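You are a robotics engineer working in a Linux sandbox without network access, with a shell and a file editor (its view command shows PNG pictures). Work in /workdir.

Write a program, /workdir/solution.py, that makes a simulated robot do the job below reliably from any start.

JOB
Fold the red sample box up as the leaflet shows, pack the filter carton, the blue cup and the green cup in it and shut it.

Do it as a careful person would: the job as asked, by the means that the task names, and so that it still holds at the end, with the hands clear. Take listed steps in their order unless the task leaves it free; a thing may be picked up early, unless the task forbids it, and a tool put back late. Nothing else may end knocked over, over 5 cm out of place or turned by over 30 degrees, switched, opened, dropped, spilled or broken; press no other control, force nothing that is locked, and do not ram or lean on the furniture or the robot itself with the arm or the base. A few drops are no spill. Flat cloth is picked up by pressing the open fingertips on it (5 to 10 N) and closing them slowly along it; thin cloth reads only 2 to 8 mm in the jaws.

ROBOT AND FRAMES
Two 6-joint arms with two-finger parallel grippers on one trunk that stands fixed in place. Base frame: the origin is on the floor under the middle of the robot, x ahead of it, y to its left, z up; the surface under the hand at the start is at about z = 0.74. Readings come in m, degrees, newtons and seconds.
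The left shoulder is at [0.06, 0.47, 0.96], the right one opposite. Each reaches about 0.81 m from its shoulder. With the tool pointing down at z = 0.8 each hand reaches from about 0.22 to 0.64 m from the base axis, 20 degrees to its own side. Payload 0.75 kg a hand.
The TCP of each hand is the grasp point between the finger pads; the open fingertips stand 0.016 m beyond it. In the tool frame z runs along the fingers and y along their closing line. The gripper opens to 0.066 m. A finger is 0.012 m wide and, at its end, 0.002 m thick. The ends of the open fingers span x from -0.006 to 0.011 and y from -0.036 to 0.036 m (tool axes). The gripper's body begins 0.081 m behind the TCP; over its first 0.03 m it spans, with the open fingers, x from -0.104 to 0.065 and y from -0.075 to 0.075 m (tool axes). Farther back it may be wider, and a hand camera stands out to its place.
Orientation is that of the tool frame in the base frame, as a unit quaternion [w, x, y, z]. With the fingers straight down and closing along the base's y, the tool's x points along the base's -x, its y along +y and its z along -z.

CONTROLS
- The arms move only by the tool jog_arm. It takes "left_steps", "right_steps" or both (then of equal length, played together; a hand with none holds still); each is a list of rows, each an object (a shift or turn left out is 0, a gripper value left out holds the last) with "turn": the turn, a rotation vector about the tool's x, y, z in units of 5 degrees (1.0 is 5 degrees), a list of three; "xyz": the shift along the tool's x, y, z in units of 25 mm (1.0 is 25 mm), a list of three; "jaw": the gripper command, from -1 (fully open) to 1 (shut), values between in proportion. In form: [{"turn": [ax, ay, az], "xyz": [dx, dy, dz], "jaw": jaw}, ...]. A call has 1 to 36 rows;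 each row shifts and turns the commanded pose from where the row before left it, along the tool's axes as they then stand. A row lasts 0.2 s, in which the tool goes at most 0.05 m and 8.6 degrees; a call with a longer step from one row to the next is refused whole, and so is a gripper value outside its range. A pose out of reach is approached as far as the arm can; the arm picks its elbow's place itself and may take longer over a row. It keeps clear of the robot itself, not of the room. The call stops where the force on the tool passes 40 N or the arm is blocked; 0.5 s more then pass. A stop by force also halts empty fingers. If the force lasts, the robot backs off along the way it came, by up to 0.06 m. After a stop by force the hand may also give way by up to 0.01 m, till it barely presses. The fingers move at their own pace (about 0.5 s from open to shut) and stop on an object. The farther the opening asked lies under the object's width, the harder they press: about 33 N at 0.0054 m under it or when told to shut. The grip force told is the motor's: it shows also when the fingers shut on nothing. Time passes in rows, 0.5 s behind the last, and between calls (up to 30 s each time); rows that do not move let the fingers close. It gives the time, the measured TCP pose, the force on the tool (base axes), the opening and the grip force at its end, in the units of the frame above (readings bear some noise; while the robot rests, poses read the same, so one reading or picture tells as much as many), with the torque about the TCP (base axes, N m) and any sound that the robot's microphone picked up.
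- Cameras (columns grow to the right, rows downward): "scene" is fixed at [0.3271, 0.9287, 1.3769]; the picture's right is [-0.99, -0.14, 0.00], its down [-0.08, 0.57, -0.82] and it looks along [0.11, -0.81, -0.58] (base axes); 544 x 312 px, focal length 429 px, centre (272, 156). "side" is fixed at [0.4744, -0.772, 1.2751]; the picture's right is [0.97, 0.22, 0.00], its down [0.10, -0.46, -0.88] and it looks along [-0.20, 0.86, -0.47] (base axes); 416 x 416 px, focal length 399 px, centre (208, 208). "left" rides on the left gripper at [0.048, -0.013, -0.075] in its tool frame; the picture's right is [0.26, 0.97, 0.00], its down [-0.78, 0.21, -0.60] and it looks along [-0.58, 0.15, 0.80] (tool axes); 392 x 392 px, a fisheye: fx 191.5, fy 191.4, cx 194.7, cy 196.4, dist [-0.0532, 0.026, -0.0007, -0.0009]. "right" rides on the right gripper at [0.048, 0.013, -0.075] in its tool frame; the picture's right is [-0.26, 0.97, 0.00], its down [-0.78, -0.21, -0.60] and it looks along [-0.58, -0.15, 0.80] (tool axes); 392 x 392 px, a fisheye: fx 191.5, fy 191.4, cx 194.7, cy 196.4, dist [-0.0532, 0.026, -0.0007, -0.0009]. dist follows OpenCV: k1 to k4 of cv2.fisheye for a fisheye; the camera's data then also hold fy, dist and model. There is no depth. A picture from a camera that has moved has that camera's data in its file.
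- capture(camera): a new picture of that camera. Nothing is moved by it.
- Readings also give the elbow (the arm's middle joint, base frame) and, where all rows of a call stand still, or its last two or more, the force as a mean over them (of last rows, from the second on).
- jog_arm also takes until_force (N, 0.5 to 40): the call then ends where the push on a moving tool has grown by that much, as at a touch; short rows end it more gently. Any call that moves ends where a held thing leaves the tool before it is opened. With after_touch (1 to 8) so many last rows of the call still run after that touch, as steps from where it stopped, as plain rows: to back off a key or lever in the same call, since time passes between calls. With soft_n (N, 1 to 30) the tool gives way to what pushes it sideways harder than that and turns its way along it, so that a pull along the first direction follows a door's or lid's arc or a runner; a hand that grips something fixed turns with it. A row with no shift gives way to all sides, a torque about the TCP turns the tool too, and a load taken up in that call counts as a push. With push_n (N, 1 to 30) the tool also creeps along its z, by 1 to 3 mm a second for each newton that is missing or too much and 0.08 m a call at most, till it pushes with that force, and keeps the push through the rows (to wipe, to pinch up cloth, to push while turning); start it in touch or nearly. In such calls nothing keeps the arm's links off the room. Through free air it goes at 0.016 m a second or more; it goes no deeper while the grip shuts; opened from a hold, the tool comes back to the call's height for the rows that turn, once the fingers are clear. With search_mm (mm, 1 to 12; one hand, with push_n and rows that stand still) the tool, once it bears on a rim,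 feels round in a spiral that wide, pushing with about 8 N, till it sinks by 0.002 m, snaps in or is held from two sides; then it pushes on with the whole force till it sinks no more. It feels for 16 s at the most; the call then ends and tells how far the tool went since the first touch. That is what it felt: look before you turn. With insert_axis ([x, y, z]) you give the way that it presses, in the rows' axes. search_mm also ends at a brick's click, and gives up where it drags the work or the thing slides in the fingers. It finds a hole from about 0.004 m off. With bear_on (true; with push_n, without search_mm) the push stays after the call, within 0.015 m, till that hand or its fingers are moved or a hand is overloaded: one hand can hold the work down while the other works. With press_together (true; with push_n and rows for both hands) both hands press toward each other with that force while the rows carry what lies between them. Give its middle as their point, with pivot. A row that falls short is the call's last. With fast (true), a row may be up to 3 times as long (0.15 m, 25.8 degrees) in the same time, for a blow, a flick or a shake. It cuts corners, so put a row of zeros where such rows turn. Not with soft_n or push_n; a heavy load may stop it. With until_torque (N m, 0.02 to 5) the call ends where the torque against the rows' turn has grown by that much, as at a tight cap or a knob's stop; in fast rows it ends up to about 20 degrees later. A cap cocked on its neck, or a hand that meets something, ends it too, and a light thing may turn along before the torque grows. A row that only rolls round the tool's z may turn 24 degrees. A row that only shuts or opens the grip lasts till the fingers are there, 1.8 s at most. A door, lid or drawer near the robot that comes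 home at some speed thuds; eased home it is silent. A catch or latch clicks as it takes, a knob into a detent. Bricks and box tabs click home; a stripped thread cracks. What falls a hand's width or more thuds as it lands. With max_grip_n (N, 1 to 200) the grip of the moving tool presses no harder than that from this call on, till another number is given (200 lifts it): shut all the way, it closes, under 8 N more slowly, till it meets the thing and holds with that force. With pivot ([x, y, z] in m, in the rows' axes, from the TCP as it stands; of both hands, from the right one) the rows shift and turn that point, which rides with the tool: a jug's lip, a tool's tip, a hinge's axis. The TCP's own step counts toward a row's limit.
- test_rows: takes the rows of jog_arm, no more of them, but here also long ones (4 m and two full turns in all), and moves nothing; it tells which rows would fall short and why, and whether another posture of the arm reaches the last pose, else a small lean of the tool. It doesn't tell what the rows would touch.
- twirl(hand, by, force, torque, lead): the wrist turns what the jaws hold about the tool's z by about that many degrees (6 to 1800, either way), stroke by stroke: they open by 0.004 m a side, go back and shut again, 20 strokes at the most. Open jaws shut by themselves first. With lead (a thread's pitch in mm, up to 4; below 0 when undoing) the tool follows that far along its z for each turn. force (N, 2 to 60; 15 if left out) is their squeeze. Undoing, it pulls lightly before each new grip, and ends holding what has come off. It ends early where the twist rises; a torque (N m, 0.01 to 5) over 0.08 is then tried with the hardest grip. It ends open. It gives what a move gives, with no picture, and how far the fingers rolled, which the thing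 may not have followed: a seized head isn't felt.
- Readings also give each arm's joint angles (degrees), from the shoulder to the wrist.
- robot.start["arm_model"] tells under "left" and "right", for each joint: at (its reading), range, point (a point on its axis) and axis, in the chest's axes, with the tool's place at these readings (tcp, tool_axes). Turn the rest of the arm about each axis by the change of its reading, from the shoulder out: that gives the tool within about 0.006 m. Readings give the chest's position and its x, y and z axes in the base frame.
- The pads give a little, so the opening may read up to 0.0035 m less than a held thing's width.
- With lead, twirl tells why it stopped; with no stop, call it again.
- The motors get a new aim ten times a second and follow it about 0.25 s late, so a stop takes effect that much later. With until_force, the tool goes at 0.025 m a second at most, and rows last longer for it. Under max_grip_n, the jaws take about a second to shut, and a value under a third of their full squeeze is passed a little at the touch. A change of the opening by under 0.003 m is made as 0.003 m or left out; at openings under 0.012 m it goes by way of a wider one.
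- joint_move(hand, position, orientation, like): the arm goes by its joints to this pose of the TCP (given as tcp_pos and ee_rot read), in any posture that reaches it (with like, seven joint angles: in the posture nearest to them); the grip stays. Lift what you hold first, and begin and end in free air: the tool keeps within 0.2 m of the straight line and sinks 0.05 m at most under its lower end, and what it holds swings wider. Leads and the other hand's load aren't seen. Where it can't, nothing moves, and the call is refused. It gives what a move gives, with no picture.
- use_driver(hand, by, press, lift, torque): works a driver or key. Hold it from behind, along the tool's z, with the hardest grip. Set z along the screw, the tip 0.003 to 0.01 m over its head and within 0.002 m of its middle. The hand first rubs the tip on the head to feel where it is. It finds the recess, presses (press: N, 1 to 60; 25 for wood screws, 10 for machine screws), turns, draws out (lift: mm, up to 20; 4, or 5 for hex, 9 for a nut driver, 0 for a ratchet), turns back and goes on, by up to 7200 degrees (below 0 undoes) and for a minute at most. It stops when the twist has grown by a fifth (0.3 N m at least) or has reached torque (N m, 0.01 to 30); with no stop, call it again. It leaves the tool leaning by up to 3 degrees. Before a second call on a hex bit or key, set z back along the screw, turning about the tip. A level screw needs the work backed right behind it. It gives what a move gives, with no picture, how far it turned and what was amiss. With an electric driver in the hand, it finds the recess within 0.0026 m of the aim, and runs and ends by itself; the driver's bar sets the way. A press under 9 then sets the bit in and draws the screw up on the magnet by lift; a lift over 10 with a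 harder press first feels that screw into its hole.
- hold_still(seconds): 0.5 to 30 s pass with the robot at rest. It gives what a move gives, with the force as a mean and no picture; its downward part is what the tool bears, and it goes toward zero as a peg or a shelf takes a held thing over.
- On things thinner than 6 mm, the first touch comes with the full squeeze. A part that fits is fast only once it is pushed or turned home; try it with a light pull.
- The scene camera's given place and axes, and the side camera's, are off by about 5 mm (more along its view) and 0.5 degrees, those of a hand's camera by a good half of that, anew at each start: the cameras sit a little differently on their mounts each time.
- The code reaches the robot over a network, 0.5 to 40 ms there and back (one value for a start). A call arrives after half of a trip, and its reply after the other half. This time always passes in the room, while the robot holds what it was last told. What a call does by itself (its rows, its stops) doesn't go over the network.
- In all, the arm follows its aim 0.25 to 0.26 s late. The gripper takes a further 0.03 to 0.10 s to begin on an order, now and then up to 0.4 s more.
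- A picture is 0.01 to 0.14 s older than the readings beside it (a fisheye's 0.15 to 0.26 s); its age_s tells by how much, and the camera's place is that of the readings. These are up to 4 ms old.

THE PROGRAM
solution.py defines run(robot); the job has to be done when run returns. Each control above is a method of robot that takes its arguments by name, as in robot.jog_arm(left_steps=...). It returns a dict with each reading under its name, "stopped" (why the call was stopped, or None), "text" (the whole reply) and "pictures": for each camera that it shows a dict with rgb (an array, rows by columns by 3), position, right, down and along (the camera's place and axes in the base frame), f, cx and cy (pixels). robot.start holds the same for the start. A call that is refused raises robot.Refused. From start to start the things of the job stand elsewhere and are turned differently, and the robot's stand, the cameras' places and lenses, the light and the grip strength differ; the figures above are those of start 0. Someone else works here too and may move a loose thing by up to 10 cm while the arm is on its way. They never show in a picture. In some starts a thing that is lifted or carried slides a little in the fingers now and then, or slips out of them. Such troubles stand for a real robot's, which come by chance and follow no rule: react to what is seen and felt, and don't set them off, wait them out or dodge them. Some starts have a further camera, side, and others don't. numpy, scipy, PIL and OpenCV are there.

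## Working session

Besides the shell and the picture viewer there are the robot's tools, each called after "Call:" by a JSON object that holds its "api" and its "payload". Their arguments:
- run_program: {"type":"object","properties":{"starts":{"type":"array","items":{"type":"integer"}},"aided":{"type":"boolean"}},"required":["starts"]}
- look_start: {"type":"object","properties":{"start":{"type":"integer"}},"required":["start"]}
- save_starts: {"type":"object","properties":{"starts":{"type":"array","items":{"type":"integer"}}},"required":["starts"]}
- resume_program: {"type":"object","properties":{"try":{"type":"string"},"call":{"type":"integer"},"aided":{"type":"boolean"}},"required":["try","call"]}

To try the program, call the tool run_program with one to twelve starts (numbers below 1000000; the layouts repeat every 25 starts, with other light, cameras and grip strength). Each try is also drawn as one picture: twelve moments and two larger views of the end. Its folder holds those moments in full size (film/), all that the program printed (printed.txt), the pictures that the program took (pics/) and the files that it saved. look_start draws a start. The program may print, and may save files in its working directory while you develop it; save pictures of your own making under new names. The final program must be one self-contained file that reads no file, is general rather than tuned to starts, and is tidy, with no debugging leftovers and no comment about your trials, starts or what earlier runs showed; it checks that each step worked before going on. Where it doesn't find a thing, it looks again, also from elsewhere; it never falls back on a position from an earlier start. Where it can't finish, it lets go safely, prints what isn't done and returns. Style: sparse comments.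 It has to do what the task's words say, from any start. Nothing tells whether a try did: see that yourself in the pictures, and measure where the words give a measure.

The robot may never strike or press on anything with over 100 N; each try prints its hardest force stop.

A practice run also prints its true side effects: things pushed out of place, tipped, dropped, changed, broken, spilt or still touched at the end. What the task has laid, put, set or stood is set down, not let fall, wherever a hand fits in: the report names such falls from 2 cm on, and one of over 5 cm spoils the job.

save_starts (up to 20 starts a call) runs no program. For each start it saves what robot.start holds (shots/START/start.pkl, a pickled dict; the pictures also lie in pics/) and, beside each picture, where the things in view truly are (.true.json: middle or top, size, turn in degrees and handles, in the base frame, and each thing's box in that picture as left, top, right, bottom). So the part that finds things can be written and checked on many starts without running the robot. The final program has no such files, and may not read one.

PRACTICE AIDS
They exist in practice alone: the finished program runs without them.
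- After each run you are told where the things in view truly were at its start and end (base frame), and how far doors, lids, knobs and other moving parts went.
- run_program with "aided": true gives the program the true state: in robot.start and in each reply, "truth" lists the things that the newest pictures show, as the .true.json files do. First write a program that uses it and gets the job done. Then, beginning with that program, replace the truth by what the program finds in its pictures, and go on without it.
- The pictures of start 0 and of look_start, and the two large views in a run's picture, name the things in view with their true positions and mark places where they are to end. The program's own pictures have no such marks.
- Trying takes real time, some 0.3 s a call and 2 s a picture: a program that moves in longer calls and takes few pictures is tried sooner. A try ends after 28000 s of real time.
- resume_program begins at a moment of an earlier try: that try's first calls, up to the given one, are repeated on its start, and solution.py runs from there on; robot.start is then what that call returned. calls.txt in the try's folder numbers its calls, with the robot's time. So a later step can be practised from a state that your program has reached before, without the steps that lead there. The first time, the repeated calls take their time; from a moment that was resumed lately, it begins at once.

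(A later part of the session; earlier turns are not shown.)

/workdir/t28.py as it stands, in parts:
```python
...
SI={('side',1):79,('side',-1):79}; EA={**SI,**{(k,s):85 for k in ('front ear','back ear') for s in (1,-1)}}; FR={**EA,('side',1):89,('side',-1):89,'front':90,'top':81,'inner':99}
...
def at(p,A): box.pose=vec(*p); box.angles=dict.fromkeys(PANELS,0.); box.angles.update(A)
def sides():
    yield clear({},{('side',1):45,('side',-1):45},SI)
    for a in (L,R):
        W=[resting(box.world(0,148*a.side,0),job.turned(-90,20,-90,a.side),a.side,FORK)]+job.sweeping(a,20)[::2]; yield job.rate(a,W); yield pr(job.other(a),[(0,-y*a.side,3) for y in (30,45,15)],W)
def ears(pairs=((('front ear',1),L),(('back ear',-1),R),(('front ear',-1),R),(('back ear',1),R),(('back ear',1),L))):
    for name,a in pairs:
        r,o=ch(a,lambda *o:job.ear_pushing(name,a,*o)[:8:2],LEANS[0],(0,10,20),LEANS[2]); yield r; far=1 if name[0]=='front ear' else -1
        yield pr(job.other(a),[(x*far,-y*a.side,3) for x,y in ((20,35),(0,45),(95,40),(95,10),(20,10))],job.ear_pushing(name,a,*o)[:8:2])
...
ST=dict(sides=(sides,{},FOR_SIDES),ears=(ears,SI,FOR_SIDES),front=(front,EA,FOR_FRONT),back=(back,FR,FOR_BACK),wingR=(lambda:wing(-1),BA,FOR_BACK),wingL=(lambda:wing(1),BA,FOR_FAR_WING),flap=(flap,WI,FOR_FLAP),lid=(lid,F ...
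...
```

```bash
cd /workdir && cat src/g_job.py
```

```text
# ---------------------------------------------------------------- ways of touching the box

FORK = 30.0
LEANS = (-50, -75, -25, -100), (15, 25, 35, 45), (0, 90, -90)


def fingers(finger, gap):
    return np.vstack([finger_points(f, gap, 2) for f in ((finger,) if finger else (1, -1))])


def resting(point, R, finger=0, gap=0.0):
    """The way in which a fingertip stands on a level face at the point."""
    way = Way(point, R, tip(finger, gap), gap=gap)
    way.tcp[2] += point[2] - (way.tcp + fingers(finger, gap) @ R.T)[:, 2].min()
    return way


class Handling(Hands):
    def turned(self, azimuth, tilt, roll=0, side=1):
        return tool(self.box.pose[2] + azimuth * side, tilt, roll * side)

    def against(self, name, angles, R, finger, gap, reach, slide=0.0, push=0.0):
        """The way in which a finger pushes on the outer face of a panel, or (push below 0) stays that far off it."""
        turn, shift = self.box.frames(angles)[name]
        point = self.box.point(name, reach, slide, -CARD / 2, angles)
        way = Way(point, R, tip(finger, gap), turn[:, 2] * max(push, 0), float(gap))
        flat, outline = (way.tcp + fingers(finger, way.gap) @ R.T - shift) @ turn, PANELS[name][3]
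        over = ((flat[:, :2] > outline.min(0)) & (flat[:, :2] < outline.max(0))).all(1)
        way.tcp -= turn[:, 2] * (flat[over, 2].max(initial=0) + max(-push, 0))
        return way

    def pinching(self, name, angles, reach, slide, lean, flip, above=0.0):
        """The way in which the jaws straddle a panel, pointing at its crease (lean 0) or along it (90)."""
        turn, way = self.box.frames(angles)[name][0], PANELS[name][2]
        c, s = cos_sin(lean)
        y, z = turn[:, 2] * flip, -turn @ (way * c + abs(np.cross(way, Z)) * s)
        return Way(self.box.point(name, reach, slide, above, angles), np.c_[np.cross(y, z), y, z], tip(0, 0))

    def wedge(self, back, lid, reach, turn, gap):
        """The way in which one fingertip bears on the lid while the jaws, turned off its plane, span the flap."""
        angles = {'back': back, 'lid': lid}
        outward, _, inward = self.box.frames(angles)['lid'][0].T
        c, s = cos_sin(turn)
        y = inward * c + outward * s
        z = rot(y * -15) @ (inward * s - outward * c)
        return Way(self.box.point('lid', reach, -30, -CARD / 2, angles), np.c_[np.cross(y, z), y, z],
                   vec(4.5, -gap / 2, 16.2), gap=float(gap))

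    def side_grip(self):
        return self.pinching(('side', -1), {}, 28, 0, 0, -1)

    def front_grip(self):
        return self.pinching('front', {'front': 90}, 15, 50, 0, 1, 2.8)

    def pressing(self, arm, spots, beside=(), moves=(np.zeros(3),)):
        """The way to press on one of the spots that leaves most room, also after these changes of the box's pose."""
        def plan(spot, azimuth, tilt, roll):
            R = tool(azimuth * arm.side, tilt, roll * arm.side)
            return [resting(Box(*self.box.pose + move).world(*spot), R) for move in moves]
        return plan(*self.choose(arm, plan, spots, *LEANS, beside=beside, clear=len(moves) == 1))[0]

    def press(self, arm, way, force):
        arm.holding = way
        self.travel(arm, way.shifted(Z * 20))
        self.move({arm: [way.shifted(Z * 3)]}, 6)
        self.settle(arm, 1.5)
        self.move({arm: [way.shifted(0, -Z * force)]}, 3)

    def release(self, *arms, height=40):
        ways = {arm: Way(*arm.pose(arm.aim)) for arm in arms}
        self.move({arm: [way, way.shifted(height * Z)] for arm, way in ways.items()}, 8)

    def grip(self, arm, gap, force=200):
        self.send({arm: [(arm.aim, gap, arm.push, arm.at)]}, 2, max_grip_n=force)

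    def clamp(self, arm, target, *unsure, depth=40, thick=1.8):
        """Takes a panel between the jaws; target gives the way for the box as last seen."""
        for _ in range(3):
            before = target()
            before.gap = FORK
            self.travel(arm, before.shifted(-depth * before.R[:, 2]))
            self.look(*unsure)
            way = target()
            if np.linalg.norm(way.tcp - before.tcp) < 15:
                break
        self.move({arm: [way.shifted((8 - depth) * way.R[:, 2]), way]}, 8)
        self.settle(arm)
        self.grip(arm, 0)
        self.say('clamped', arm)
        if abs(arm.width - thick) > 1.3:
            raise Failed('the jaws missed the card')

    def unclamp(self, arm, depth=40):
        self.grip(arm, 24)
        p, R = arm.pose(arm.aim)
        self.move({arm: [Way(p - depth * R[:, 2], R)]})

    def slide(self, arm, grip, pose):
        """Slides the box to the pose by the wall in the jaws."""
        start, ways = self.box.pose, []
        for t in np.linspace(0, 1, 6)[1:]:
            self.box.pose = start + (pose - start) * t
            ways.append(grip())
        self.move({arm: ways}, 8)
        self.settle(arm)
        self.move({arm: [ways[-1].shifted(0, -5 * Z)]})


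# ---------------------------------------------------------------- the job

# Where the box is worked on: within both arms' reach, with the lid turned away from the leaflet.
FOR_SIDES, FOR_FRONT, FOR_BACK = vec(335, -130, -10), vec(370, -70, -45), vec(330, -60, -50)
FOR_FAR_WING, FOR_FLAP, FOR_PACKING, FOR_LID = vec(305, -70, -78), vec(365, -80, -45), vec(325, -30, -55), vec(380, -70, -35)
PLACES = {'filter carton': (12, 44), 'blue cup': (-8, 0), 'green cup': (8, -50)}
# front wall, its tool's azimuth and tilt, reach and slide on the inner wall
RAISING = ((12, -90, 50, 26, 75), (25, -80, 45, 28, 72), (40, -60, 38, 30, 66), (55, -40, 30, 33, 58),
           (70, -20, 24, 36, 50), (80, 0, 20, 37, 44), (90, 0, 20, 37, 44))
# front wall, wall top, inner wall, tool's tilt, opening, reach, push
ROLLING = ((70, 2, 2, 20, 50, 40, 2), (90, 9, 8, 20, 50, 40, 6), (90, 22, 12, 20, 50, 40, 6), (86, 42, 14, 20, 50, 40, 5),
           (84, 62, 16, 20, 50, 40, 4), (84, 82, 22, 18, 50, 41, 4), (87, 90, 32, 10, 47, 42, 4), (90, 95, 42, 0, 43, 43, 3),
           (90, 95, 50, 0, 38, 43, 3), (90, 95, 58, 0, 33, 43, 3), (90, 95, 64, 0, 28, 43, 3))


class Job(Handling):
    def drag_blank(self):
        change = FOR_SIDES - self.box.pose
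        moves = [change * share for share in ((0, 0, 0), (0, 0.5, 0.5), (0.3, 1, 1), (1, 1, 1))]
        ways = {}
        for arm in self.arms:
            spots = [(x, y * arm.side, CARD) for x, y in ((0, 110), (45, 110), (90, 110), (-45, 110))]
            ways[arm] = self.pressing(arm, spots, list(ways.values()), moves)
            self.travel(arm, ways[arm].shifted(30 * Z))
        self.move({arm: [way.shifted(3 * Z), way.shifted(0, -12 * Z)] for arm, way in ways.items()}, 5)
        self.move({arm: [Way(Box(*self.box.pose + move).world(self.box.local(way.point)), way.R, way.at, -12 * Z)
                         for move in moves[1:]] for arm, way in ways.items()}, 8)
        self.box.pose = FOR_SIDES.copy()
        self.say('dragged', *self.arms)
        self.release(*self.arms)
        self.look()

    def sweeping(self, arm, start):
        name, R = ('side', arm.side), self.turned(-90, 20, -90, arm.side)
        return [self.against(name, {name: a}, R, arm.side, FORK, np.interp(a, (20, 60), (44, 40)), push=5)
                for a in np.linspace(start, 140, 9)]

    def scoop(self, arm):
        """Raises a flat side by friction: a fingertip pushes hard on its edge and follows it up."""
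        box, other, name = self.box, self.other(arm), ('side', arm.side)

        def edge():
            return resting(box.world(0, 142 * arm.side, 0), self.turned(-90, 20, -90, arm.side), arm.side, FORK)
        inward = box.R @ Y * -arm.side
        self.travel(arm, edge().shifted(20 * Z - 6 * inward))
        self.look()
        start, force = edge(), 15 * inward
        self.move({arm: [start.shifted(4 * Z - 5 * inward)]}, 6)
        self.settle(arm, 1.5)
        self.move({arm: [start.shifted(-5 * inward, -5 * Z)]}, 3)
        table = Z * (arm.where(start.at)[2] - start.point[2])
        self.move({arm: [start.shifted(table, -3 * Z), start.shifted(table, force - 3 * Z)],
                   other: [other.holding.shifted(0, -18 * Z - force * k) for k in (0, 0.5)]}, 3, 1)
        self.say('push', arm, other)
        slip = (arm.where(start.at) - start.point) * (1, 1, 0) + table
        hinge, ways = box.point(name, 0), []
        for angle in range(0, 45, 4):
            turn = rot(np.cross(Z, inward) * angle)
            ways.append(Way(hinge + slip + turn @ (start.point - hinge), start.R, start.at,
                            turn @ (force + Z * min(5, angle / 2))))
        self.move({arm: ways}, 3)
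        self.say('lifted', arm)
        self.move({arm: [ways[-1].shifted(0)], other: [other.holding.shifted(0, -15 * Z)]}, 5)
        self.move({arm: [start.shifted(Z * (ways[-1].point[2] - TABLE) - 6 * inward),
                         start.shifted(table + 5 * Z - 6 * inward)]}, 7)
        box.angles[name] = 20.0
        self.look(name)

    def fold_side(self, arm):
        name, other = ('side', arm.side), self.other(arm)
        spots = [(0, y * other.side, CARD) for y in (30, 45, 15)]
        self.press(other, self.pressing(other, spots, self.sweeping(arm, 20)[::2]), 15)
        if self.box.angles[name] < 10:
            self.scoop(arm)
        else:
            self.travel(arm, self.sweeping(arm, self.box.angles[name])[0].shifted(self.box.R @ Y * 25 * arm.side))
        self.say('scooped', arm)
        if self.box.angles[name] < 10:
            raise Failed('the side slipped off the fingertip')
        ways = self.sweeping(arm, self.box.angles[name])
        self.move({arm: ways}, 5)
        self.say('over', arm)
        self.wait(10)
        self.move({arm: [self.against(name, {name: a}, ways[0].R, arm.side, FORK, reach, push=push)
                         for a, reach, push in ((120, 40, 0), (100, 40, 0), (80, 40, -8), (80, 80, -10))]}, 8)
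        self.release(other, height=60)
        self.box.angles[name] = 79.0
        self.look(name)

    def ear_pushing(self, name, arm, azimuth, tilt, roll):
        R, start = tool(azimuth * arm.side, tilt, roll * arm.side), self.box.angles[name]
        stops = [(start, -10), *((a, 2) for a in np.linspace(start, 148, 7)), (120, 0), (100, 0), (85, -8)]
        return [self.against(name, {name: a}, R, 0, 0, 36, 0, push) for a, push in stops]

    def fold_ear(self, name, arm):
        other, far = self.other(arm), 1 if name[0] == 'front ear' else -1
        option = self.choose(arm, lambda *o: self.ear_pushing(name, arm, *o)[:8:2], LEANS[0], (0, 10, 20), LEANS[2])
        ways = self.ear_pushing(name, arm, *option)
        spots = [(x * far, y * other.side, CARD) for x, y in ((20, 35), (0, 45), (95, 40), (95, 10), (20, 10))]
        self.back_off(arm)
        self.press(other, self.pressing(other, spots, ways[:8:2]), 15)
        self.travel(arm, ways[0].shifted(45 * Z))
        self.look(('side', name[1]))
        ways = self.ear_pushing(name, arm, *option)
        self.move({arm: ways[:8]}, 7)
        self.say('over', arm, other)
        self.wait(10)
        self.move({arm: ways[8:] + [ways[-1].shifted(50 * Z)]}, 10)
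        self.release(other, height=60)
        self.box.angles[name] = 84.0
        self.look(name)

    def raising(self):
        return [self.against('inner', {'front': front, 'top': 3, 'inner': 3}, self.turned(azimuth, tilt, -90), 1, OPEN,
                             reach, slide, 3) for front, azimuth, tilt, reach, slide in RAISING]

    def rolling(self, stops=ROLLING):
        return [self.against('inner', {'front': front, 'top': top, 'inner': inner}, self.turned(0, tilt, -90), -1, gap,
                             reach, 44, push) for front, top, inner, tilt, gap, reach, push in stops]

    def hold_base(self):
        spots = [(x, y, CARD) for x, y in ((25, -40), (10, -40), (25, -25), (35, -55))]
        self.press(self.right, self.pressing(self.right, spots, self.raising()[::3] + self.rolling()[::3]), 20)

    def under_front(self):
        return resting(self.box.world(-145, 74, 3), self.turned(-90, 50, -90), 1, OPEN)

    def raise_front(self):
        """The right hand tips the box, so that a left finger gets under the front wall and can push it up."""
        left, right, box = self.left, self.right, self.box
        self.park(left)
        self.clamp(right, self.side_grip, ('side', -1))
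        self.slide(right, self.side_grip, FOR_FRONT)
        outside = box.R @ Y * 30 + 3 * Z
        self.travel(left, self.under_front().shifted(outside + 20 * Z))
        self.look()
        level = Way(*right.pose(right.aim))
        self.move({left: [self.under_front().shifted(outside)], right: [level.swung(box.world(272, 0, 0), box.R @ Y * 4.5)]}, 5)
        self.settle(left, 1.5)
        self.move({left: [self.under_front()]}, 5)
        self.move({right: [level]}, 5)
        self.unclamp(right)
        self.say('under', left)
        self.hold_base()
        self.look()
        self.move({left: self.raising()}, 5)
        self.say('raised', left, right)
        self.wait(3)
        self.move({left: [self.against('inner', {'front': front}, self.turned(0, 20, -90), 1, OPEN, reach, 44, push)
                          for front, reach, push in ((70, 37, 0), (52, 40, -8), (52, 75, -8))]})
        box.angles['front'] = 52.0
        self.look('front')

    def roll_in(self):
        """Rolls the inner wall over and pinches it to the front wall."""
        left, right, box = self.left, self.right, self.box
        front, top, inner = (box.angles[name] for name in ('front', 'top', 'inner'))
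        start = self.rolling([(front, top, inner, 20, 50, 40, -10)])[0]
        self.travel(left, start.shifted(25 * Z))
        self.move({left: [start]})
        for way in self.rolling([stop for stop in ROLLING if sum(stop[:3]) > front + top + inner]):
            self.move({left: [way], right: [right.holding.shifted(0, -20 * Z - 0.7 * way.push * (1, 1, 0))]}, 4)
            self.say('roll', left)
        self.grip(left, 0)
        self.say('pinched', left)

    def rock(self):
        """Shears the pinched walls against each other, which drives the tabs down."""
        for tilt in (7, -2, 7, -2):
            way = Way(self.box.world(-65.6, 44, 9), self.turned(0, tilt, -90), tip(1, self.left.width), gap=0)
            self.move({self.left: [way]}, rest=2)
            self.say('rock', self.left)

    def latch(self):
        left, right, box = self.left, self.right, self.box
        self.sounds = ''
        self.roll_in()
        self.rock()
        self.release(right, height=70)
        if 'click' not in self.sounds:
            box.angles.update(front=90, top=70, inner=110)
            spots = [(-60, y, 54) for y in (-45, -60, -30)]
            self.press(right, self.pressing(right, spots, [Way(*left.pose(left.aim), gap=14.0)]), 22)
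            for _ in range(3):
                self.say('pressed', left, right)
                self.grip(left, 14)
                self.say('eased', left, right)
                if 'click' in self.sounds:
                    break
                self.grip(left, 0)
                self.rock()
            self.release(right)
        self.unclamp(left, 60)
        box.angles.update({'front': 90, 'top': 81, 'inner': 99, ('side', 1): 89, ('side', -1): 89,
                           ('front ear', 1): 90, ('front ear', -1): 90})
        self.park(right)
        self.look('inner')

    def hold_front(self, pose):
        if self.left.width > 12:
            self.clamp(self.left, self.front_grip, depth=55, thick=8.3)
        self.slide(self.left, self.front_grip, pose)

    def back_raising(self, lean, flip):
        ways = [self.pinching('flap', {'back': back}, 24, -45, lean, flip) for back in (0, 10, 20, 30, 45, 60, 75, 90)]
        return self.pitched(ways)

    def pitched(self, ways):
        hinge = self.box.world(-65.5, 0, 0)
        return [way.swung(hinge, self.box.R @ Y * -pitch) for way, pitch in zip(ways, (16, 12, 6, 0, 0, 0, 0, 0))]

    def raise_back(self):
        """The left hand tips the box, so that the right can take the flap and swing the back wall up by it."""
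        left, right = self.left, self.right
        self.hold_front(FOR_BACK)
        option = self.choose(right, self.back_raising, (-30, -45, -15), (1, -1), beside=[self.front_grip()])
        start = self.back_raising(*option)[0]
        start.gap = 56.0
        self.travel(right, start.shifted(-40 * start.R[:, 2]))
        self.look('back')
        ways, holds = self.back_raising(*option), self.pitched([Way(*left.pose(left.aim))] * 8)
        self.move({left: holds[:1]})
        self.move({right: ways[:1]}, 8)
        self.grip(right, 0)
        self.say('clamped', right)
        self.move({left: holds[1:], right: ways[1:]}, 10)
        self.say('up', right)
        self.wait(8)
        self.move({right: ways[-2:-4:-1]})
        self.unclamp(right)
        self.box.angles['back'] = 40.0
        self.look('back')

    def wing_twisting(self, side, lean, flip, back):
        name, start = ('wing', side), self.box.angles['back']
        return [self.pinching(name, {name: a, 'back': start + (back - start) * min(a / 80, 1)}, 36, 30, lean, flip)
                for a in np.linspace(self.box.angles[name], 145, 9)]

    def fold_wing(self, side):
        name, right = ('wing', side), self.right
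        self.park(right)
        self.hold_front(FOR_BACK if side < 0 else FOR_FAR_WING)
        option = self.choose(right, lambda *o: self.wing_twisting(side, *o), (60, 70), (1, -1), (55, 70, 88),
                             beside=[self.front_grip()])
        self.clamp(right, lambda: self.wing_twisting(side, *option)[0], 'back', name)
        ways = self.wing_twisting(side, *option)
        self.move({right: ways[1:]})
        self.say('over', right)
        self.wait(12)
        self.move({right: ways[-2:-5:-1]})
        self.unclamp(right)
        self.box.angles[name] = 85.0
        self.look('back', name)

    def flap_twisting(self, lean, flip):
        back, lid, flap = (self.box.angles[name] for name in ('back', 'lid', 'flap'))
        return [self.pinching('flap', {'back': back + (30 - back) * t, 'lid': lid, 'flap': flap + (118 - flap) * t},
                              24, -30, lean, flip) for t in np.linspace(0, 1, 7)]

    def fold_flap(self):
        right = self.right
        self.park(right)
        self.hold_front(FOR_FLAP)
        option = self.choose(right, self.flap_twisting, (-30, -45, -15), (1, -1), beside=[self.front_grip()])
        self.clamp(right, lambda: self.flap_twisting(*option)[0], 'back', 'flap')
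        ways = self.flap_twisting(*option)
        self.move({right: ways[1:]})
        self.say('over', right)
        self.wait(8)
        self.move({right: ways[-2:-4:-1]})
        self.unclamp(right)
        self.box.angles['flap'] = 65.0
        self.look('back', 'flap')

    def wedging(self):
        back, lid = self.box.angles['back'], self.box.angles['lid']
        start = self.wedge(back, lid, 100, 0, OPEN)
        off = start.R[:, 1] * -8
        return [start.shifted(off - 45 * start.R[:, 2]), start.shifted(off), start,
                self.wedge(max(back, 60), max(lid, 4), 102, 22, OPEN), self.wedge(78, max(lid, 7), 105, 44, 60)]

    def lid_pressing(self, lid, push, azimuth, tilt, roll):
        return self.against('lid', {'back': 90, 'lid': lid}, self.turned(azimuth, tilt, roll), 0, 0, 80, 50, push)

    def shut(self):
        """The right hand squeezes flap and lid to a wedge and carries it over; the left then presses the lid home."""
        left, right, box = self.left, self.right, self.box
        self.park(right)
        self.hold_front(FOR_LID)
        self.travel(right, self.wedging()[0])
        self.look('back', 'lid', 'flap')
        self.move({right: self.wedging()[1:]}, 6)
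        lid = max(box.angles['lid'], 7)
        self.move({right: [self.wedge(78, lid, *stop) for stop in
                           ((105, 44, 44), (102, 38, 39), (99, 31, 34), (96, 24, 28), (93, 18, 22))]}, 1.5, 2)
        self.say('wedged', right)
        self.move({right: [self.wedge(88, max(lid, 16), 93, 18, 22)]}, 6)
        self.unclamp(left, 55)
        box.angles.update(back=88, lid=max(lid, 16), flap=130)
        self.park(left)
        self.say('alone', right)
        self.move({right: [self.wedge(90, lid, 93, 18, 22) for lid in (30, 45, 60, 76)]}, 6)
        self.settle(right)
        self.say('down', right)
        box.angles.update(back=90, lid=76)
        wedge = Way(*right.pose(right.aim), gap=22.0)
        option = self.choose(left, lambda *o: [self.lid_pressing(a, 0, *o) for a in (75, 90)],
                             (-70, -90, -110), (40, 30), (0, 90, -90), beside=[wedge])
        self.travel(left, self.lid_pressing(76, -30, *option))
        self.look('lid')
        self.move({left: [self.lid_pressing(box.angles['lid'], push, *option) for push in (0, 3)]}, 5)
        self.grip(right, 28)
        wedge.gap = None
        self.move({right: [wedge.shifted(-60 * wedge.R[:, 2])]}, 5)
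        self.say('let go', left)
        self.move({left: [self.lid_pressing(a, 2, *option) for a in (84, 90)]}, 3)
        self.settle(left)
        self.say('home', left)
        self.release(left)
        box.angles.update(lid=90, flap=90)
        self.look('lid')

    def grasping(self, item, azimuth, tilt, roll):
        """The way in which the open jaws stand round an item; the carton is taken across its width."""
        R = tool(azimuth if item.round else item.pose[2] + 180 * round((azimuth - item.pose[2]) / 180), tilt, roll)
        return Way(vec(*item.pose[:2], item.z + (7 if item.round else 13)), R, tip(0, 0), gap=OPEN)

    def carry(self, arm, name, start, end, height):
        item = self.items.pop(name)
        self.move({arm: [start]}, 8)
        self.settle(arm)
        self.grip(arm, 0, 10)
        self.say('got', arm)
        start.gap = end.gap = None
        self.carrying = True
        try:
            self.move({arm: [start.shifted(height * Z), end.shifted(height * Z)]}, 14)
            self.settle(arm)
            self.move({arm: [end]}, 6)
        finally:
            self.carrying = False
        self.say('down', arm)
        self.grip(arm, min(arm.width + 12, OPEN))
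        self.move({arm: [end.shifted(-65 * end.R[:, 2])]})
        self.items[name] = item
```

```bash
cd /workdir; cat off.py tl.py L show.py; cat x2.py x7.py
```

```text
"""offline: load a marked state without a robot"""
import glob,sys,os
os.chdir('/tmp')
for f in sorted(glob.glob('/workdir/src/[a-z]_*.py')): exec(compile(open(f).read(),f,'exec'))
def state(run,mark):
    d=sorted(glob.glob(f'/workdir/runs/{run}*'))[-1]; st=eval(open(f'{d}/state_{mark}.txt').read())
    job=Dev.__new__(Dev); dd,T=thaw(st[1],None); job.__dict__.update(dd); TRUTH.update(T); return job
np.set_printoptions(precision=1,suppress=True,linewidth=200)
def why(job,arm,ways,beside=()):
    for w in ways:
        q=arm.joints(w.tcp,w.R); g=w.gap or 0.; P=w.tcp+hull(g)@w.R.T
        st=np.maximum(map_coordinates(job.obstacles,((P-GROUND[0,0])[:,:2]/CELL).T,order=1,mode='nearest'),P[:,2]-TABLE-270).min()
        print('   ',arm.name[0],q.round(),'slack',round(slack(q)),'plate',round(block_distance(P,*PLATE).min()),'stand',round(st),'table',round(P[hull(g)[:,2]<-40][:,2].min()-TABLE),'apart',[round(min([apart((w.tcp,w.R,g),(b.tcp,b.R,b.gap or 0.)) for b in beside],default=99))])
import json,pickle,numpy as np
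def truth(i):
    T={}
    for c in ['scene','side','left','right']:
        try:
            for t in json.load(open(f'/workdir/shots/{i}/pics/000_{c}.true.json'))['things']: T[t['name']]=t
        except FileNotFoundError: pass
    return T
def start(i): return pickle.load(open(f'/workdir/shots/{i}/start.pkl','rb'))
import cv2,glob,os
def lastrun(k=1): return sorted(glob.glob('/workdir/runs/*'))[-k]
def rec(d=None): return pickle.load(open((d or lastrun())+'/rec.pkl','rb'))
def sheet(ims,cols,out,size=None,labels=None):
    if size: 
        o=[]
        for i in ims:
            f=min(size[0]/i.shape[1],size[1]/i.shape[0]); j=cv2.resize(i,None,fx=f,fy=f,interpolation=cv2.INTER_CUBIC if f>1 else cv2.INTER_AREA)
            c=np.zeros((size[1],size[0],3),np.uint8); c[:j.shape[0],:j.shape[1]]=j[:size[1],:size[0]]; o.append(c)
        ims=o
    ims=[np.ascontiguousarray(i) for i in ims]
    if labels:
        for i,l in zip(ims,labels): cv2.putText(i,str(l),(3,14),0,0.5,(255,255,0),1,cv2.LINE_AA)
    while len(ims)%cols: ims.append(np.zeros_like(ims[0]))
    cv2.imwrite(out,np.vstack([np.hstack(ims[i:i+cols]) for i in range(0,len(ims),cols)])[:,:,::-1])
def proj(P,X):
    X=np.asarray(X,float); Rc=np.array([P['right'],P['down'],P['along']]); c=(X-np.array(P['position']))@Rc.T
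    if P.get('model')=='fisheye':
        r=np.hypot(c[...,0],c[...,1])+1e-12; th=np.arctan2(r,c[...,2]); k=P['dist']; d=th*(1+k[0]*th**2+k[1]*th**4+k[2]*th**6+k[3]*th**8)
        return np.stack([P['cx']+P['f']*d*c[...,0]/r,P['cy']+P['fy']*d*c[...,1]/r],-1)
    return np.stack([P['cx']+P['f']*c[...,0]/c[...,2],P['cy']+P['f']*c[...,1]/c[...,2]],-1)
#!/bin/bash
d=$(ls -d /workdir/runs/${2}* | tail -1); grep -E "${1:-.}" $d/log.txt | cut -c1-${W:-220}
import argparse,glob
from tl import *
for f in sorted(glob.glob('/workdir/src/[abc]_*.py')): exec(open(f).read())
def cam(r): c=Camera.__new__(Camera); c.__dict__.update(r['camera']); return c
if __name__=='__main__':
    ap=argparse.ArgumentParser(); ap.add_argument('cams'); ap.add_argument('-c',type=int,default=4); ap.add_argument('-s',type=int,default=392); ap.add_argument('-p',type=float,nargs=4,default=[0,0,40,170]); ap.add_argument('-r'); ap.add_argument('-k',default=':'); ap.add_argument('-t'); ap.add_argument('-m',action='store_true')
    a=ap.parse_args(); d=sorted(glob.glob(f'/workdir/runs/{a.r}*'))[-1] if a.r else None
    R=[r for r in rec(d) if r['cam'] in a.cams.split(',') and (not a.t or any(t in str(r['tag']) for t in a.t.split(',')))]
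    idx=list(range(len(R))); idx=eval(f'idx[{a.k}]') if ':' in a.k else eval(f'[{a.k}]'); ims=[]
    for i in idx:
        r=R[i]; c=cam(r); box=Box(*(r['belief'][0] if r['pose'] is None else r['pose'])); box.angles.update(r['angles'] or r['belief'][1]); f=a.s/392; o=np.zeros(2); h=a.s
        if c.dist is None:
            P=box.world(*a.p[:3]); w=c.f[0]*a.p[3]/np.linalg.norm(P-c.p); f=a.s/(2*w); h=int(a.s*.8); o=vec(a.s/2,h*.55)-f*c.project(P)
        im=cv2.warpAffine(c.rgb,np.array([[f,0,o[0]],[0,f,o[1]]]),(a.s,h),flags=cv2.INTER_CUBIC); im=(255*(im/255.)**0.7).astype(np.uint8)
        if a.m:
            for k,(Rk,t) in box.frames().items():
                if k: 
                    for u in c.project(along(np.c_[PANELS[k][3],np.full(len(PANELS[k][3]),1.5)],4,True)[0]@Rk.T+t)*f+o: cv2.circle(im,(int(u[0]+.5),int(u[1]+.5)),0,(0,255,255),-1)
        ims.append(im)
    sheet(ims,a.c,'/workdir/v/a.png',size=(a.s,max(i.shape[0] for i in ims)),labels=[f"{i} {R[i]['tag']}" for i in idx])
class Test(Dev):
    def test(s, stage):
        s.survey(); s.mark('cal')
class Test(Dev):
    def slide(s, arm, grip, pose):
        start, ways = s.box.pose.copy(), []
        for t in np.linspace(0, 1, 6)[1:]:
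            s.box.pose = start + (vec(*pose) - start) * t; ways.append(grip())
        s.move({arm: ways}, 8); s.settle(arm); s.say('slid', arm); s.look()
    def test(s, stage):
        L, R = s.arms; box = s.box; s.look(); s.stand = np.full(GROUND.shape[:2], 500.)
        grip = lambda: s.front_grip(0, 1); lean = -15
        if stage == 'flap':
            s.park(R); s.slide(L, grip, (380, -70, -35)); s.move({L: [grip().shifted(0, -5*Z)]})
            b, l = box.angles['back'], box.angles['lid']
            w = s.wedge(b, l, 100, 0, 66, lean); out = box.frames()['lid'][0][:, 2] * -8
            ways = [w.shifted(out - 45 * w.R[:, 2]), w.shifted(out), w] + [s.wedge(*a, lean) for a in ((60, 4, 102, 22, 66), (78, 7, 105, 44, 60))]
            log(s.rate(R, ways)); s.travel(R, ways[0]); s.say('near', R)
            for w in ways[1:]: s.move({R: [w]}, 6); s.say('push', R)
            s.snap('up', 'side', 'right')
            for a in ((105, 44, 44), (102, 38, 39), (99, 31, 34), (96, 24, 28), (93, 18, 22), (93, 18, 18)):
                s.move({R: [s.wedge(78, 7, *a, lean)]}, 4, 2); s.say('fold', R)
            s.snap('wedge', 'side', 'right'); s.mark('wedge'); stage = 'wedge'
        if stage == 'wedge':
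            s.move({R: [s.wedge(88, 16, 93, 18, 18, lean)]}, 6); s.say('carry', R)
            s.unclamp(L, 55); s.say('let go', R); s.park(L); s.say('parked', R)
            for l in (25, 35, 45, 55, 65, 75): s.move({R: [s.wedge(90, l, 93, 18, 18, lean)]}, 6); s.say('carry', R)
            s.snap('down', 'side', 'right'); s.mark('down')
            stage = 'down'
        if stage == 'down':
            R.middle = SAG.copy(); s.move({R: [s.wedge(90, 76, 93, 18, 18, lean)]}, 6); s.settle(R); s.say('low', R); s.look()
            def press(lid, push=0, off=0, az=-90, tilt=30, roll=0): return s.against('lid', {'back': 90, 'lid': lid}, s.turned(az, tilt, roll), 0, 0.0, 70, 55, push, off)
            p, Rr = R.pose()
            o = s.choose(L, lambda *a: [press(75, 0, 0, *a), press(90, 0, 0, *a)], (-90, -110, -70, -130), (30, 40, 20), (0, 90, -90), beside=[Way(p, Rr, gap=18)]); log(o, s.room)
            l = box.angles['lid']
            s.travel(L, press(l, 0, 25, *o)); s.move({L: [press(l, 0, 0, *o)]}, 5); s.move({L: [press(l, 4, 0, *o)]}); s.say('on', L, R)
            s.grip(R, 26); s.say('open', L, R)
            s.move({R: [Way(p - 20 * Rr[:, 2], Rr)]}, 5); s.say('back', L, R); s.snap('back', 'side')
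            s.move({R: [Way(p - 50 * Rr[:, 2], Rr)]}, 5); s.say('out', L, R); s.snap('out', 'side', 'right'); s.mark('out')
            for l in (80, 85, 90): s.move({L: [press(l, 6, 0, *o)]}, 3); s.say('press', L)
            s.move({L: [press(90, 15, 0, *o)]}, 3); s.say('press', L); s.snap('pressed', 'side', 'right'); s.mark('pressed')
            s.move({L: [press(90, 0, 0, *o), press(90, 0, 40, *o)]}, 3); s.say('off', L); s.snap('off', 'side', 'right')
            s.wait(20); s.say('later'); s.snap('later', 'side')
```

```bash
cd /workdir && cat t28.py; cat t29.py t30.py; cat t24.py; ls /tmp/maps.pkl; cat old/g_job_056.py | sed -n '/def fold_ear/,/def raise_front/p' | head -80
```

```text
from off import *
job=state('017','cal'); job.items={}
import off; off.log=lambda *a:None
maps=pickle.load(open('/tmp/maps.pkl','rb')); U=np.min(list(maps.values()),0); job.obstacles=distance_transform_edt((U>0)|(abs(GROUND[...,1])>430))*CELL
box=job.box; L,R=job.arms
for a in job.arms: a.offsets*=0
def clear(*states):
    r=30
    for st in states or [{}]:
        P=np.vstack([along(np.c_[PANELS[k][3],np.zeros(len(PANELS[k][3]))],20,True)[0]@Rk.T+t for k,(Rk,t) in box.frames(st).items() if k]); r=min(r,job.room_distance(P).min())
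    return r
def ch(*a,**k): o=job.choose(*a,**k); return job.room,o
def pr(*a,**k): job.pressing(*a,**k); return job.room
SI={('side',1):79,('side',-1):79}; EA={**SI,**{(k,s):85 for k in ('front ear','back ear') for s in (1,-1)}}; FR={**EA,('side',1):89,('side',-1):89,'front':90,'top':81,'inner':99}
BA={**FR,'back':40}; WI={**BA,('wing',1):85,('wing',-1):85}; FL={**WI,'flap':65}
def at(p,A): box.pose=vec(*p); box.angles=dict.fromkeys(PANELS,0.); box.angles.update(A)
def sides():
    yield clear({},{('side',1):45,('side',-1):45},SI)
    for a in (L,R):
        W=[resting(box.world(0,148*a.side,0),job.turned(-90,20,-90,a.side),a.side,FORK)]+job.sweeping(a,20)[::2]; yield job.rate(a,W); yield pr(job.other(a),[(0,-y*a.side,3) for y in (30,45,15)],W)
def ears(pairs=((('front ear',1),L),(('back ear',-1),R),(('front ear',-1),R),(('back ear',1),R),(('back ear',1),L))):
    for name,a in pairs:
        r,o=ch(a,lambda *o:job.ear_pushing(name,a,*o)[:8:2],LEANS[0],(0,10,20),LEANS[2]); yield r; far=1 if name[0]=='front ear' else -1
        yield pr(job.other(a),[(x*far,-y*a.side,3) for x,y in ((20,35),(0,45),(95,40),(95,10),(20,10))],job.ear_pushing(name,a,*o)[:8:2])
def front():
    yield clear({},{'front':20},{'front':35}); U=[job.under_front().shifted(box.R@Y*30),job.under_front()]
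    yield job.rate(L,U+job.raising())+0; yield job.rate(L,job.rolling()); yield job.rate(R,[job.side_grip()],U)
    yield pr(R,[(x,y,3) for x,y in ((25,-40),(10,-40),(25,-25),(35,-55))],job.raising()[::3]+job.rolling()[::3])
    box.angles.update(FR); yield pr(R,[(-60,y,54) for y in (-45,-60,-30)],job.rolling()[-1:]); yield job.rate(L,[job.front_grip()])
def back():
    yield clear(); H=[job.front_grip()]; yield job.rate(L,job.pitched(H*8)[::3])
    def plan(*o): w=job.back_raising(*o); w[0].gap=56.; return [w[0].shifted(-40*w[0].R[:,2])]+w
    yield ch(R,plan,(-30,-45,-15),(1,-1),beside=H)[0]
def app(w): return [w[0].shifted(-40*w[0].R[:,2])]+w
def wing(sd):
    yield clear(); H=[job.front_grip()]; yield job.rate(L,H); yield ch(R,lambda *o:app(job.wing_twisting(sd,*o)),(60,70),(1,-1),(55,70,88),beside=H)[0]
def flap():
    yield clear(); H=[job.front_grip()]; yield job.rate(L,H); yield ch(R,lambda *o:app(job.flap_twisting(*o)),(-30,-45,-15),(1,-1),beside=H)[0]
def lid():
    yield clear(); H=[job.front_grip()]; yield job.rate(L,H); yield job.rate(R,job.wedging()+[job.wedge(78,7,93,18,22),job.wedge(88,16,93,18,22)],H)
    W=[job.wedge(90,l,93,18,22) for l in (30,45,60,76)]; W+=[W[-1].shifted(-60*W[-1].R[:,2])]; yield job.rate(R,W)
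    yield ch(L,lambda *o:[job.lid_pressing(a,0,*o) for a in (75,90)],(-70,-90,-110),(40,30),(0,90,-90),beside=W[-2:])[0]
ST=dict(sides=(sides,{},FOR_SIDES),ears=(ears,SI,FOR_SIDES),front=(front,EA,FOR_FRONT),back=(back,FR,FOR_BACK),wingR=(lambda:wing(-1),BA,FOR_BACK),wingL=(lambda:wing(1),BA,FOR_FAR_WING),flap=(flap,WI,FOR_FLAP),lid=(lid,FL,FOR_LID))
def search(k,d=(-20,0,20),e=(-30,0,30),g=(-10,0,10),n=4,p0=None):
    f,A,p=ST[k]; res=[]; p=p if p0 is None else vec(*p0)
    for o in itertools.product(d,e,g):
        at(p+o,A); r=[]
        for v in f():
            r.append(v)
            if v<0: break
        res.append((min(r)+sum(r)/200,p+o,r))
    for m,p,r in sorted(res,key=lambda r:-r[0])[:n]: print('   ',k,p,np.round(r))
if __name__=='__main__':
    for k,(f,A,p) in ST.items(): at(p,A); print(k,p,np.round(list(f())))
from t28 import *
import t28
ST['ears']=(lambda:ears(((('front ear',1),L),(('back ear',-1),R),(('front ear',-1),R),(('back ear',1),R))),SI,FOR_SIDES)
search(sys.argv[1],(-30,-15,0,15),(-40,-20,0,20,40),(-15,-7,0,7,15),3)
from t28 import *
at(FOR_BACK,FR)
for o in ((-30,1),(-45,1),(-30,-1)): w=job.back_raising(*o); print(o); why(job,R,app(w)[::2],[job.front_grip()])
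at(FOR_LID,FL); why(job,R,job.wedging()); W=[job.wedge(90,l,93,18,22) for l in (30,45,60,76)]; W+=[W[-1].shifted(-60*W[-1].R[:,2])]; print(); why(job,R,W)
for o in ((-70,40,0),(-90,30,0),(-90,30,90),(-90,30,-90)): why(job,L,[job.lid_pressing(76,0,*o)],W[-2:])
for k,(f,A,p) in ST.items():
    out=[]
    for i,m in maps.items():
        job.obstacles=distance_transform_edt((m>0)|(abs(GROUND[...,1])>430))*CELL; at(p,A); out.append(round(min(list(f())[:8])))
    print(k,out)
from off import *
sys.path.insert(0,'/workdir'); from tl import *
ims=[]; maps={}
for i in range(20):
    st=start(i); T=truth(i); cams=[Camera(p) for k,p in st['pictures'].items() if k!='side' or len(sys.argv)>1]
    box=Box(*find_blank(cams)); items=[Item(n,s,vec(*T[n]['centre'][:2],0)*1000+T[n]['yaw']*Z) for n,s in SIZES.items()]
    m=maps[i]=map_obstacles(cams,box,items); rgb=ground_view(Camera(st['pictures']['left']))[0].copy()
    rgb[(m==0)]=rgb[m==0]//2+np.uint8([0,60,120]); rgb[::20]//=2; rgb[:,10::20]//=2
    ims.append(np.ascontiguousarray(rgb[::-1,::-1]))
sheet(ims,5,'/workdir/v/a.png',size=(325,225),labels=list(range(20))); pickle.dump(maps,open('/tmp/maps.pkl','wb'))
U=np.min(list(maps.values()),0)
for y in range(-150,500,50):
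    j=int((y+650)/5); c=[(GROUND[np.argmax(m[:,j]==0),j,0] if (m[:,j]==0).any() else 999,i) for i,m in maps.items()]; print(y,sorted(c)[:5])
/tmp/maps.pkl
    def fold_ear(self, arm, kind):
        other, far = self.other(arm), 1 if kind == 'front ear' else -1

        def wall():
            name = ('side', other.side)
            R = rot(self.box.R @ Y * 10 * far) @ self.turned(-90, 90 - self.box.angles[name], -90, other.side)
            return Way(self.box.point(name, 28, 38 * far), R, tip(0, 0))
        self.clamp(other, wall)
        self.twist(arm, (kind, arm.side), 38, 3, arm.side, -1)
        self.unclamp(other)

    def raising(self, arm):
        return [self.against('inner', {'front': front, 'top': 3, 'inner': 3}, self.turned(azimuth, tilt, -90, arm.side),
                             arm.side, OPEN, reach, slide * arm.side, 3)
                for front, azimuth, tilt, reach, slide in (
                    (12, -90, 50, 26, 75), (25, -80, 45, 28, 72), (40, -60, 38, 30, 66), (55, -40, 30, 33, 58),
                    (70, -20, 24, 36, 50), (80, 0, 20, 37, 44), (90, 0, 20, 37, 44))]

    def rolling(self, arm, finger, reach, stops):
        return [self.against('inner', {'front': front, 'top': top, 'inner': inner}, self.turned(0, tilt, -90, arm.side),
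                             finger * arm.side, float(gap), reach, 44 * arm.side, max(push, 0), max(-push, 0))
                for front, top, inner, tilt, gap, push in stops]

    def get_under(self, arm, spot, pivot, pitch):
        """The other hand tips the box about a line across it, so that a finger gets under a flat panel."""
        other = self.other(arm)
        self.clamp(other, lambda: self.side_wall(other))
        level, hinge, turn = self.side_wall(other), self.box.world(pivot, 0, 0), rot(self.box.R @ Y * pitch)
        way = resting(self.box.world(*spot, 3), self.turned(-90, 50, -90, arm.side), arm.side, OPEN)
        outside = way.shifted(self.box.R @ Y * 30 * arm.side + 3 * Z)
        self.travel(arm, outside.shifted(20 * Z))
        self.move({arm: [outside], other: [Way(hinge + turn @ (level.point - hinge), turn @ level.R, level.at)]}, 5)
        self.settle(arm, 1.5)
        self.say('tipped', arm, other)
        self.move({arm: [way]}, 5)
        self.move({other: [level]}, 5)
        self.say('lowered', arm, other)
        self.unclamp(other)

    def shift_item(self, arm, name, pose, azimuth, tilt):
        item = self.items.pop(name)
        R = tool(azimuth, tilt)
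        start = Way(vec(*item.pose[:2], TABLE + 7), R, tip(0, 0), gap=OPEN)
        self.travel(arm, start.shifted(-45 * R[:, 2]))
        self.move({arm: [start]}, 8)
        self.settle(arm)
        self.grip(arm, 0)
        self.say('got', arm)
        end = Way(vec(*pose[:2], TABLE + 7), rz(pose[2]) @ R, tip(0, 0))
        start.gap = None
        self.move({arm: [start.shifted(10 * Z), end.shifted(10 * Z)]}, 15)
        self.move({arm: [end]}, 4)
        self.grip(arm, OPEN)
        self.move({arm: [end.shifted(-45 * end.R[:, 2])]})

    def shift_box(self, arm, wall, pose):
        """Slides the box to the pose by a wall."""
        self.clamp(arm, wall)
        start, ways = self.box.pose.copy(), []
        for t in np.linspace(0, 1, 6)[1:]:
            self.box.pose = start + (pose - start) * t
            ways.append(wall())
        self.move({arm: ways}, 8)
        self.settle(arm)
        self.say('moved', arm)
        self.unclamp(arm)

    def side_wall(self, arm, x=0, pitch=0):
        name = ('side', arm.side)
        R = rot(self.box.R @ Y * pitch) @ self.turned(-90, 90 - self.box.angles[name], -90, arm.side)
        return Way(self.box.point(name, 28, x), R, tip(0, 0))

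    def front_grip(self, lean, flip):
        return self.pinching('front', {'front': 90}, 15, 50, lean, flip, 2.8)

    def lid_raising(self, lean, flip):
        ways = [self.pinching('flap', {'back': back}, 24, -45, lean, flip) for back in (0, 10, 20, 30, 45, 60, 75, 90)]
        hinge = self.box.world(-65.5, 0, 0)
        return [way.swung(hinge, self.box.R @ Y * -pitch) for way, pitch in zip(ways, (16, 12, 6, 0, 0, 0, 0, 0))]
```

```bash
cd /workdir && sed -i 's/job.obstacles=distance_transform_edt((U>0)|(abs(GROUND\[...,1\])>430))\*CELL/job.obstacles=distance_transform_edt((U>0)|(GROUND[...,1]>430)|(GROUND[...,1]<-250))*CELL/' t28.py && cat > t31.py <<'E'
from t28 import *
for p in ((335,-130,-3),(345,-150,-5),(350,-170,-10),(340,-150,-10),(350,-160,0)):
    at(p,{}); a=np.round(list(sides())); at(p,SI); print(p,a,np.round(list(ears())))
for k,ps in dict(front=[(370,-90,-30),(370,-70,-45),(370,-85,-38)],back=[(330,-60,-50),(335,-40,-50),(330,-20,-57)],wingR=[(330,-60,-50),(335,-40,-50),(330,-20,-57)],wingL=[(305,-70,-78),(305,-30,-78)],flap=[(365,-80,-45),(345,-40,-38)],lid=[(380,-70,-35),(395,-40,-42)]).items():
    f,A,_=ST[k]
    for p in ps: at(p,A); print(k,p,np.round(list(f())))
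E
time python3 t31.py
```

```text
(335, -130, -3) [20. 19. 30. 19. 20.] [25. 30. 30. 13. 17. 14. 25. -5.  7. 30.]
(345, -150, -5) [28.  5. 30. 20. 17.] [ 24.  30.  30.  13.  21.  13.  27.  -5. -31.  21.]
(350, -170, -10) [ 30. -41.  30.  15.  12.] [ 20.  30.  30.  18.  15.  11.  30.  13. -41.  13.]
(340, -150, -10) [27.  2. 30. 12. 18.] [ 26.  29.  30.  13.  12.   7.  28.  -4. -41.  14.]
(350, -160, 0) [30.  1. 30. 28. 19.] [ 20.  30.  30.  14.  21.  11.  29.   6. -33.  21.]
front (370, -90, -30) [15. 18. 11. 28. 17. 30. 15.]
front (370, -70, -45) [24.  0. 17. 30. 17. 27. 21.]
front (370, -85, -38) [18.  6. 12. 27. 17. 29. 17.]
back (330, -60, -50) [30. 28. 30.]
back (335, -40, -50) [30 30 30]
back (330, -20, -57) [30. 30. 29.]
wingR (330, -60, -50) [30. 30. 30.]
wingR (335, -40, -50) [30 30 30]
wingR (330, -20, -57) [30 30 30]
wingL (305, -70, -78) [23. 24. 30.]
wingL (305, -30, -78) [23. 30. 26.]
flap (365, -80, -45) [30. 18. 27.]
flap (345, -40, -38) [30. 30. 27.]
lid (380, -70, -35) [ 30.  21.  19. -11.   4.]
lid (395, -40, -42) [30. 27. 29.  0.  0.]
real	0m8.740s
user	0m8.812s
sys	0m0.060s
```

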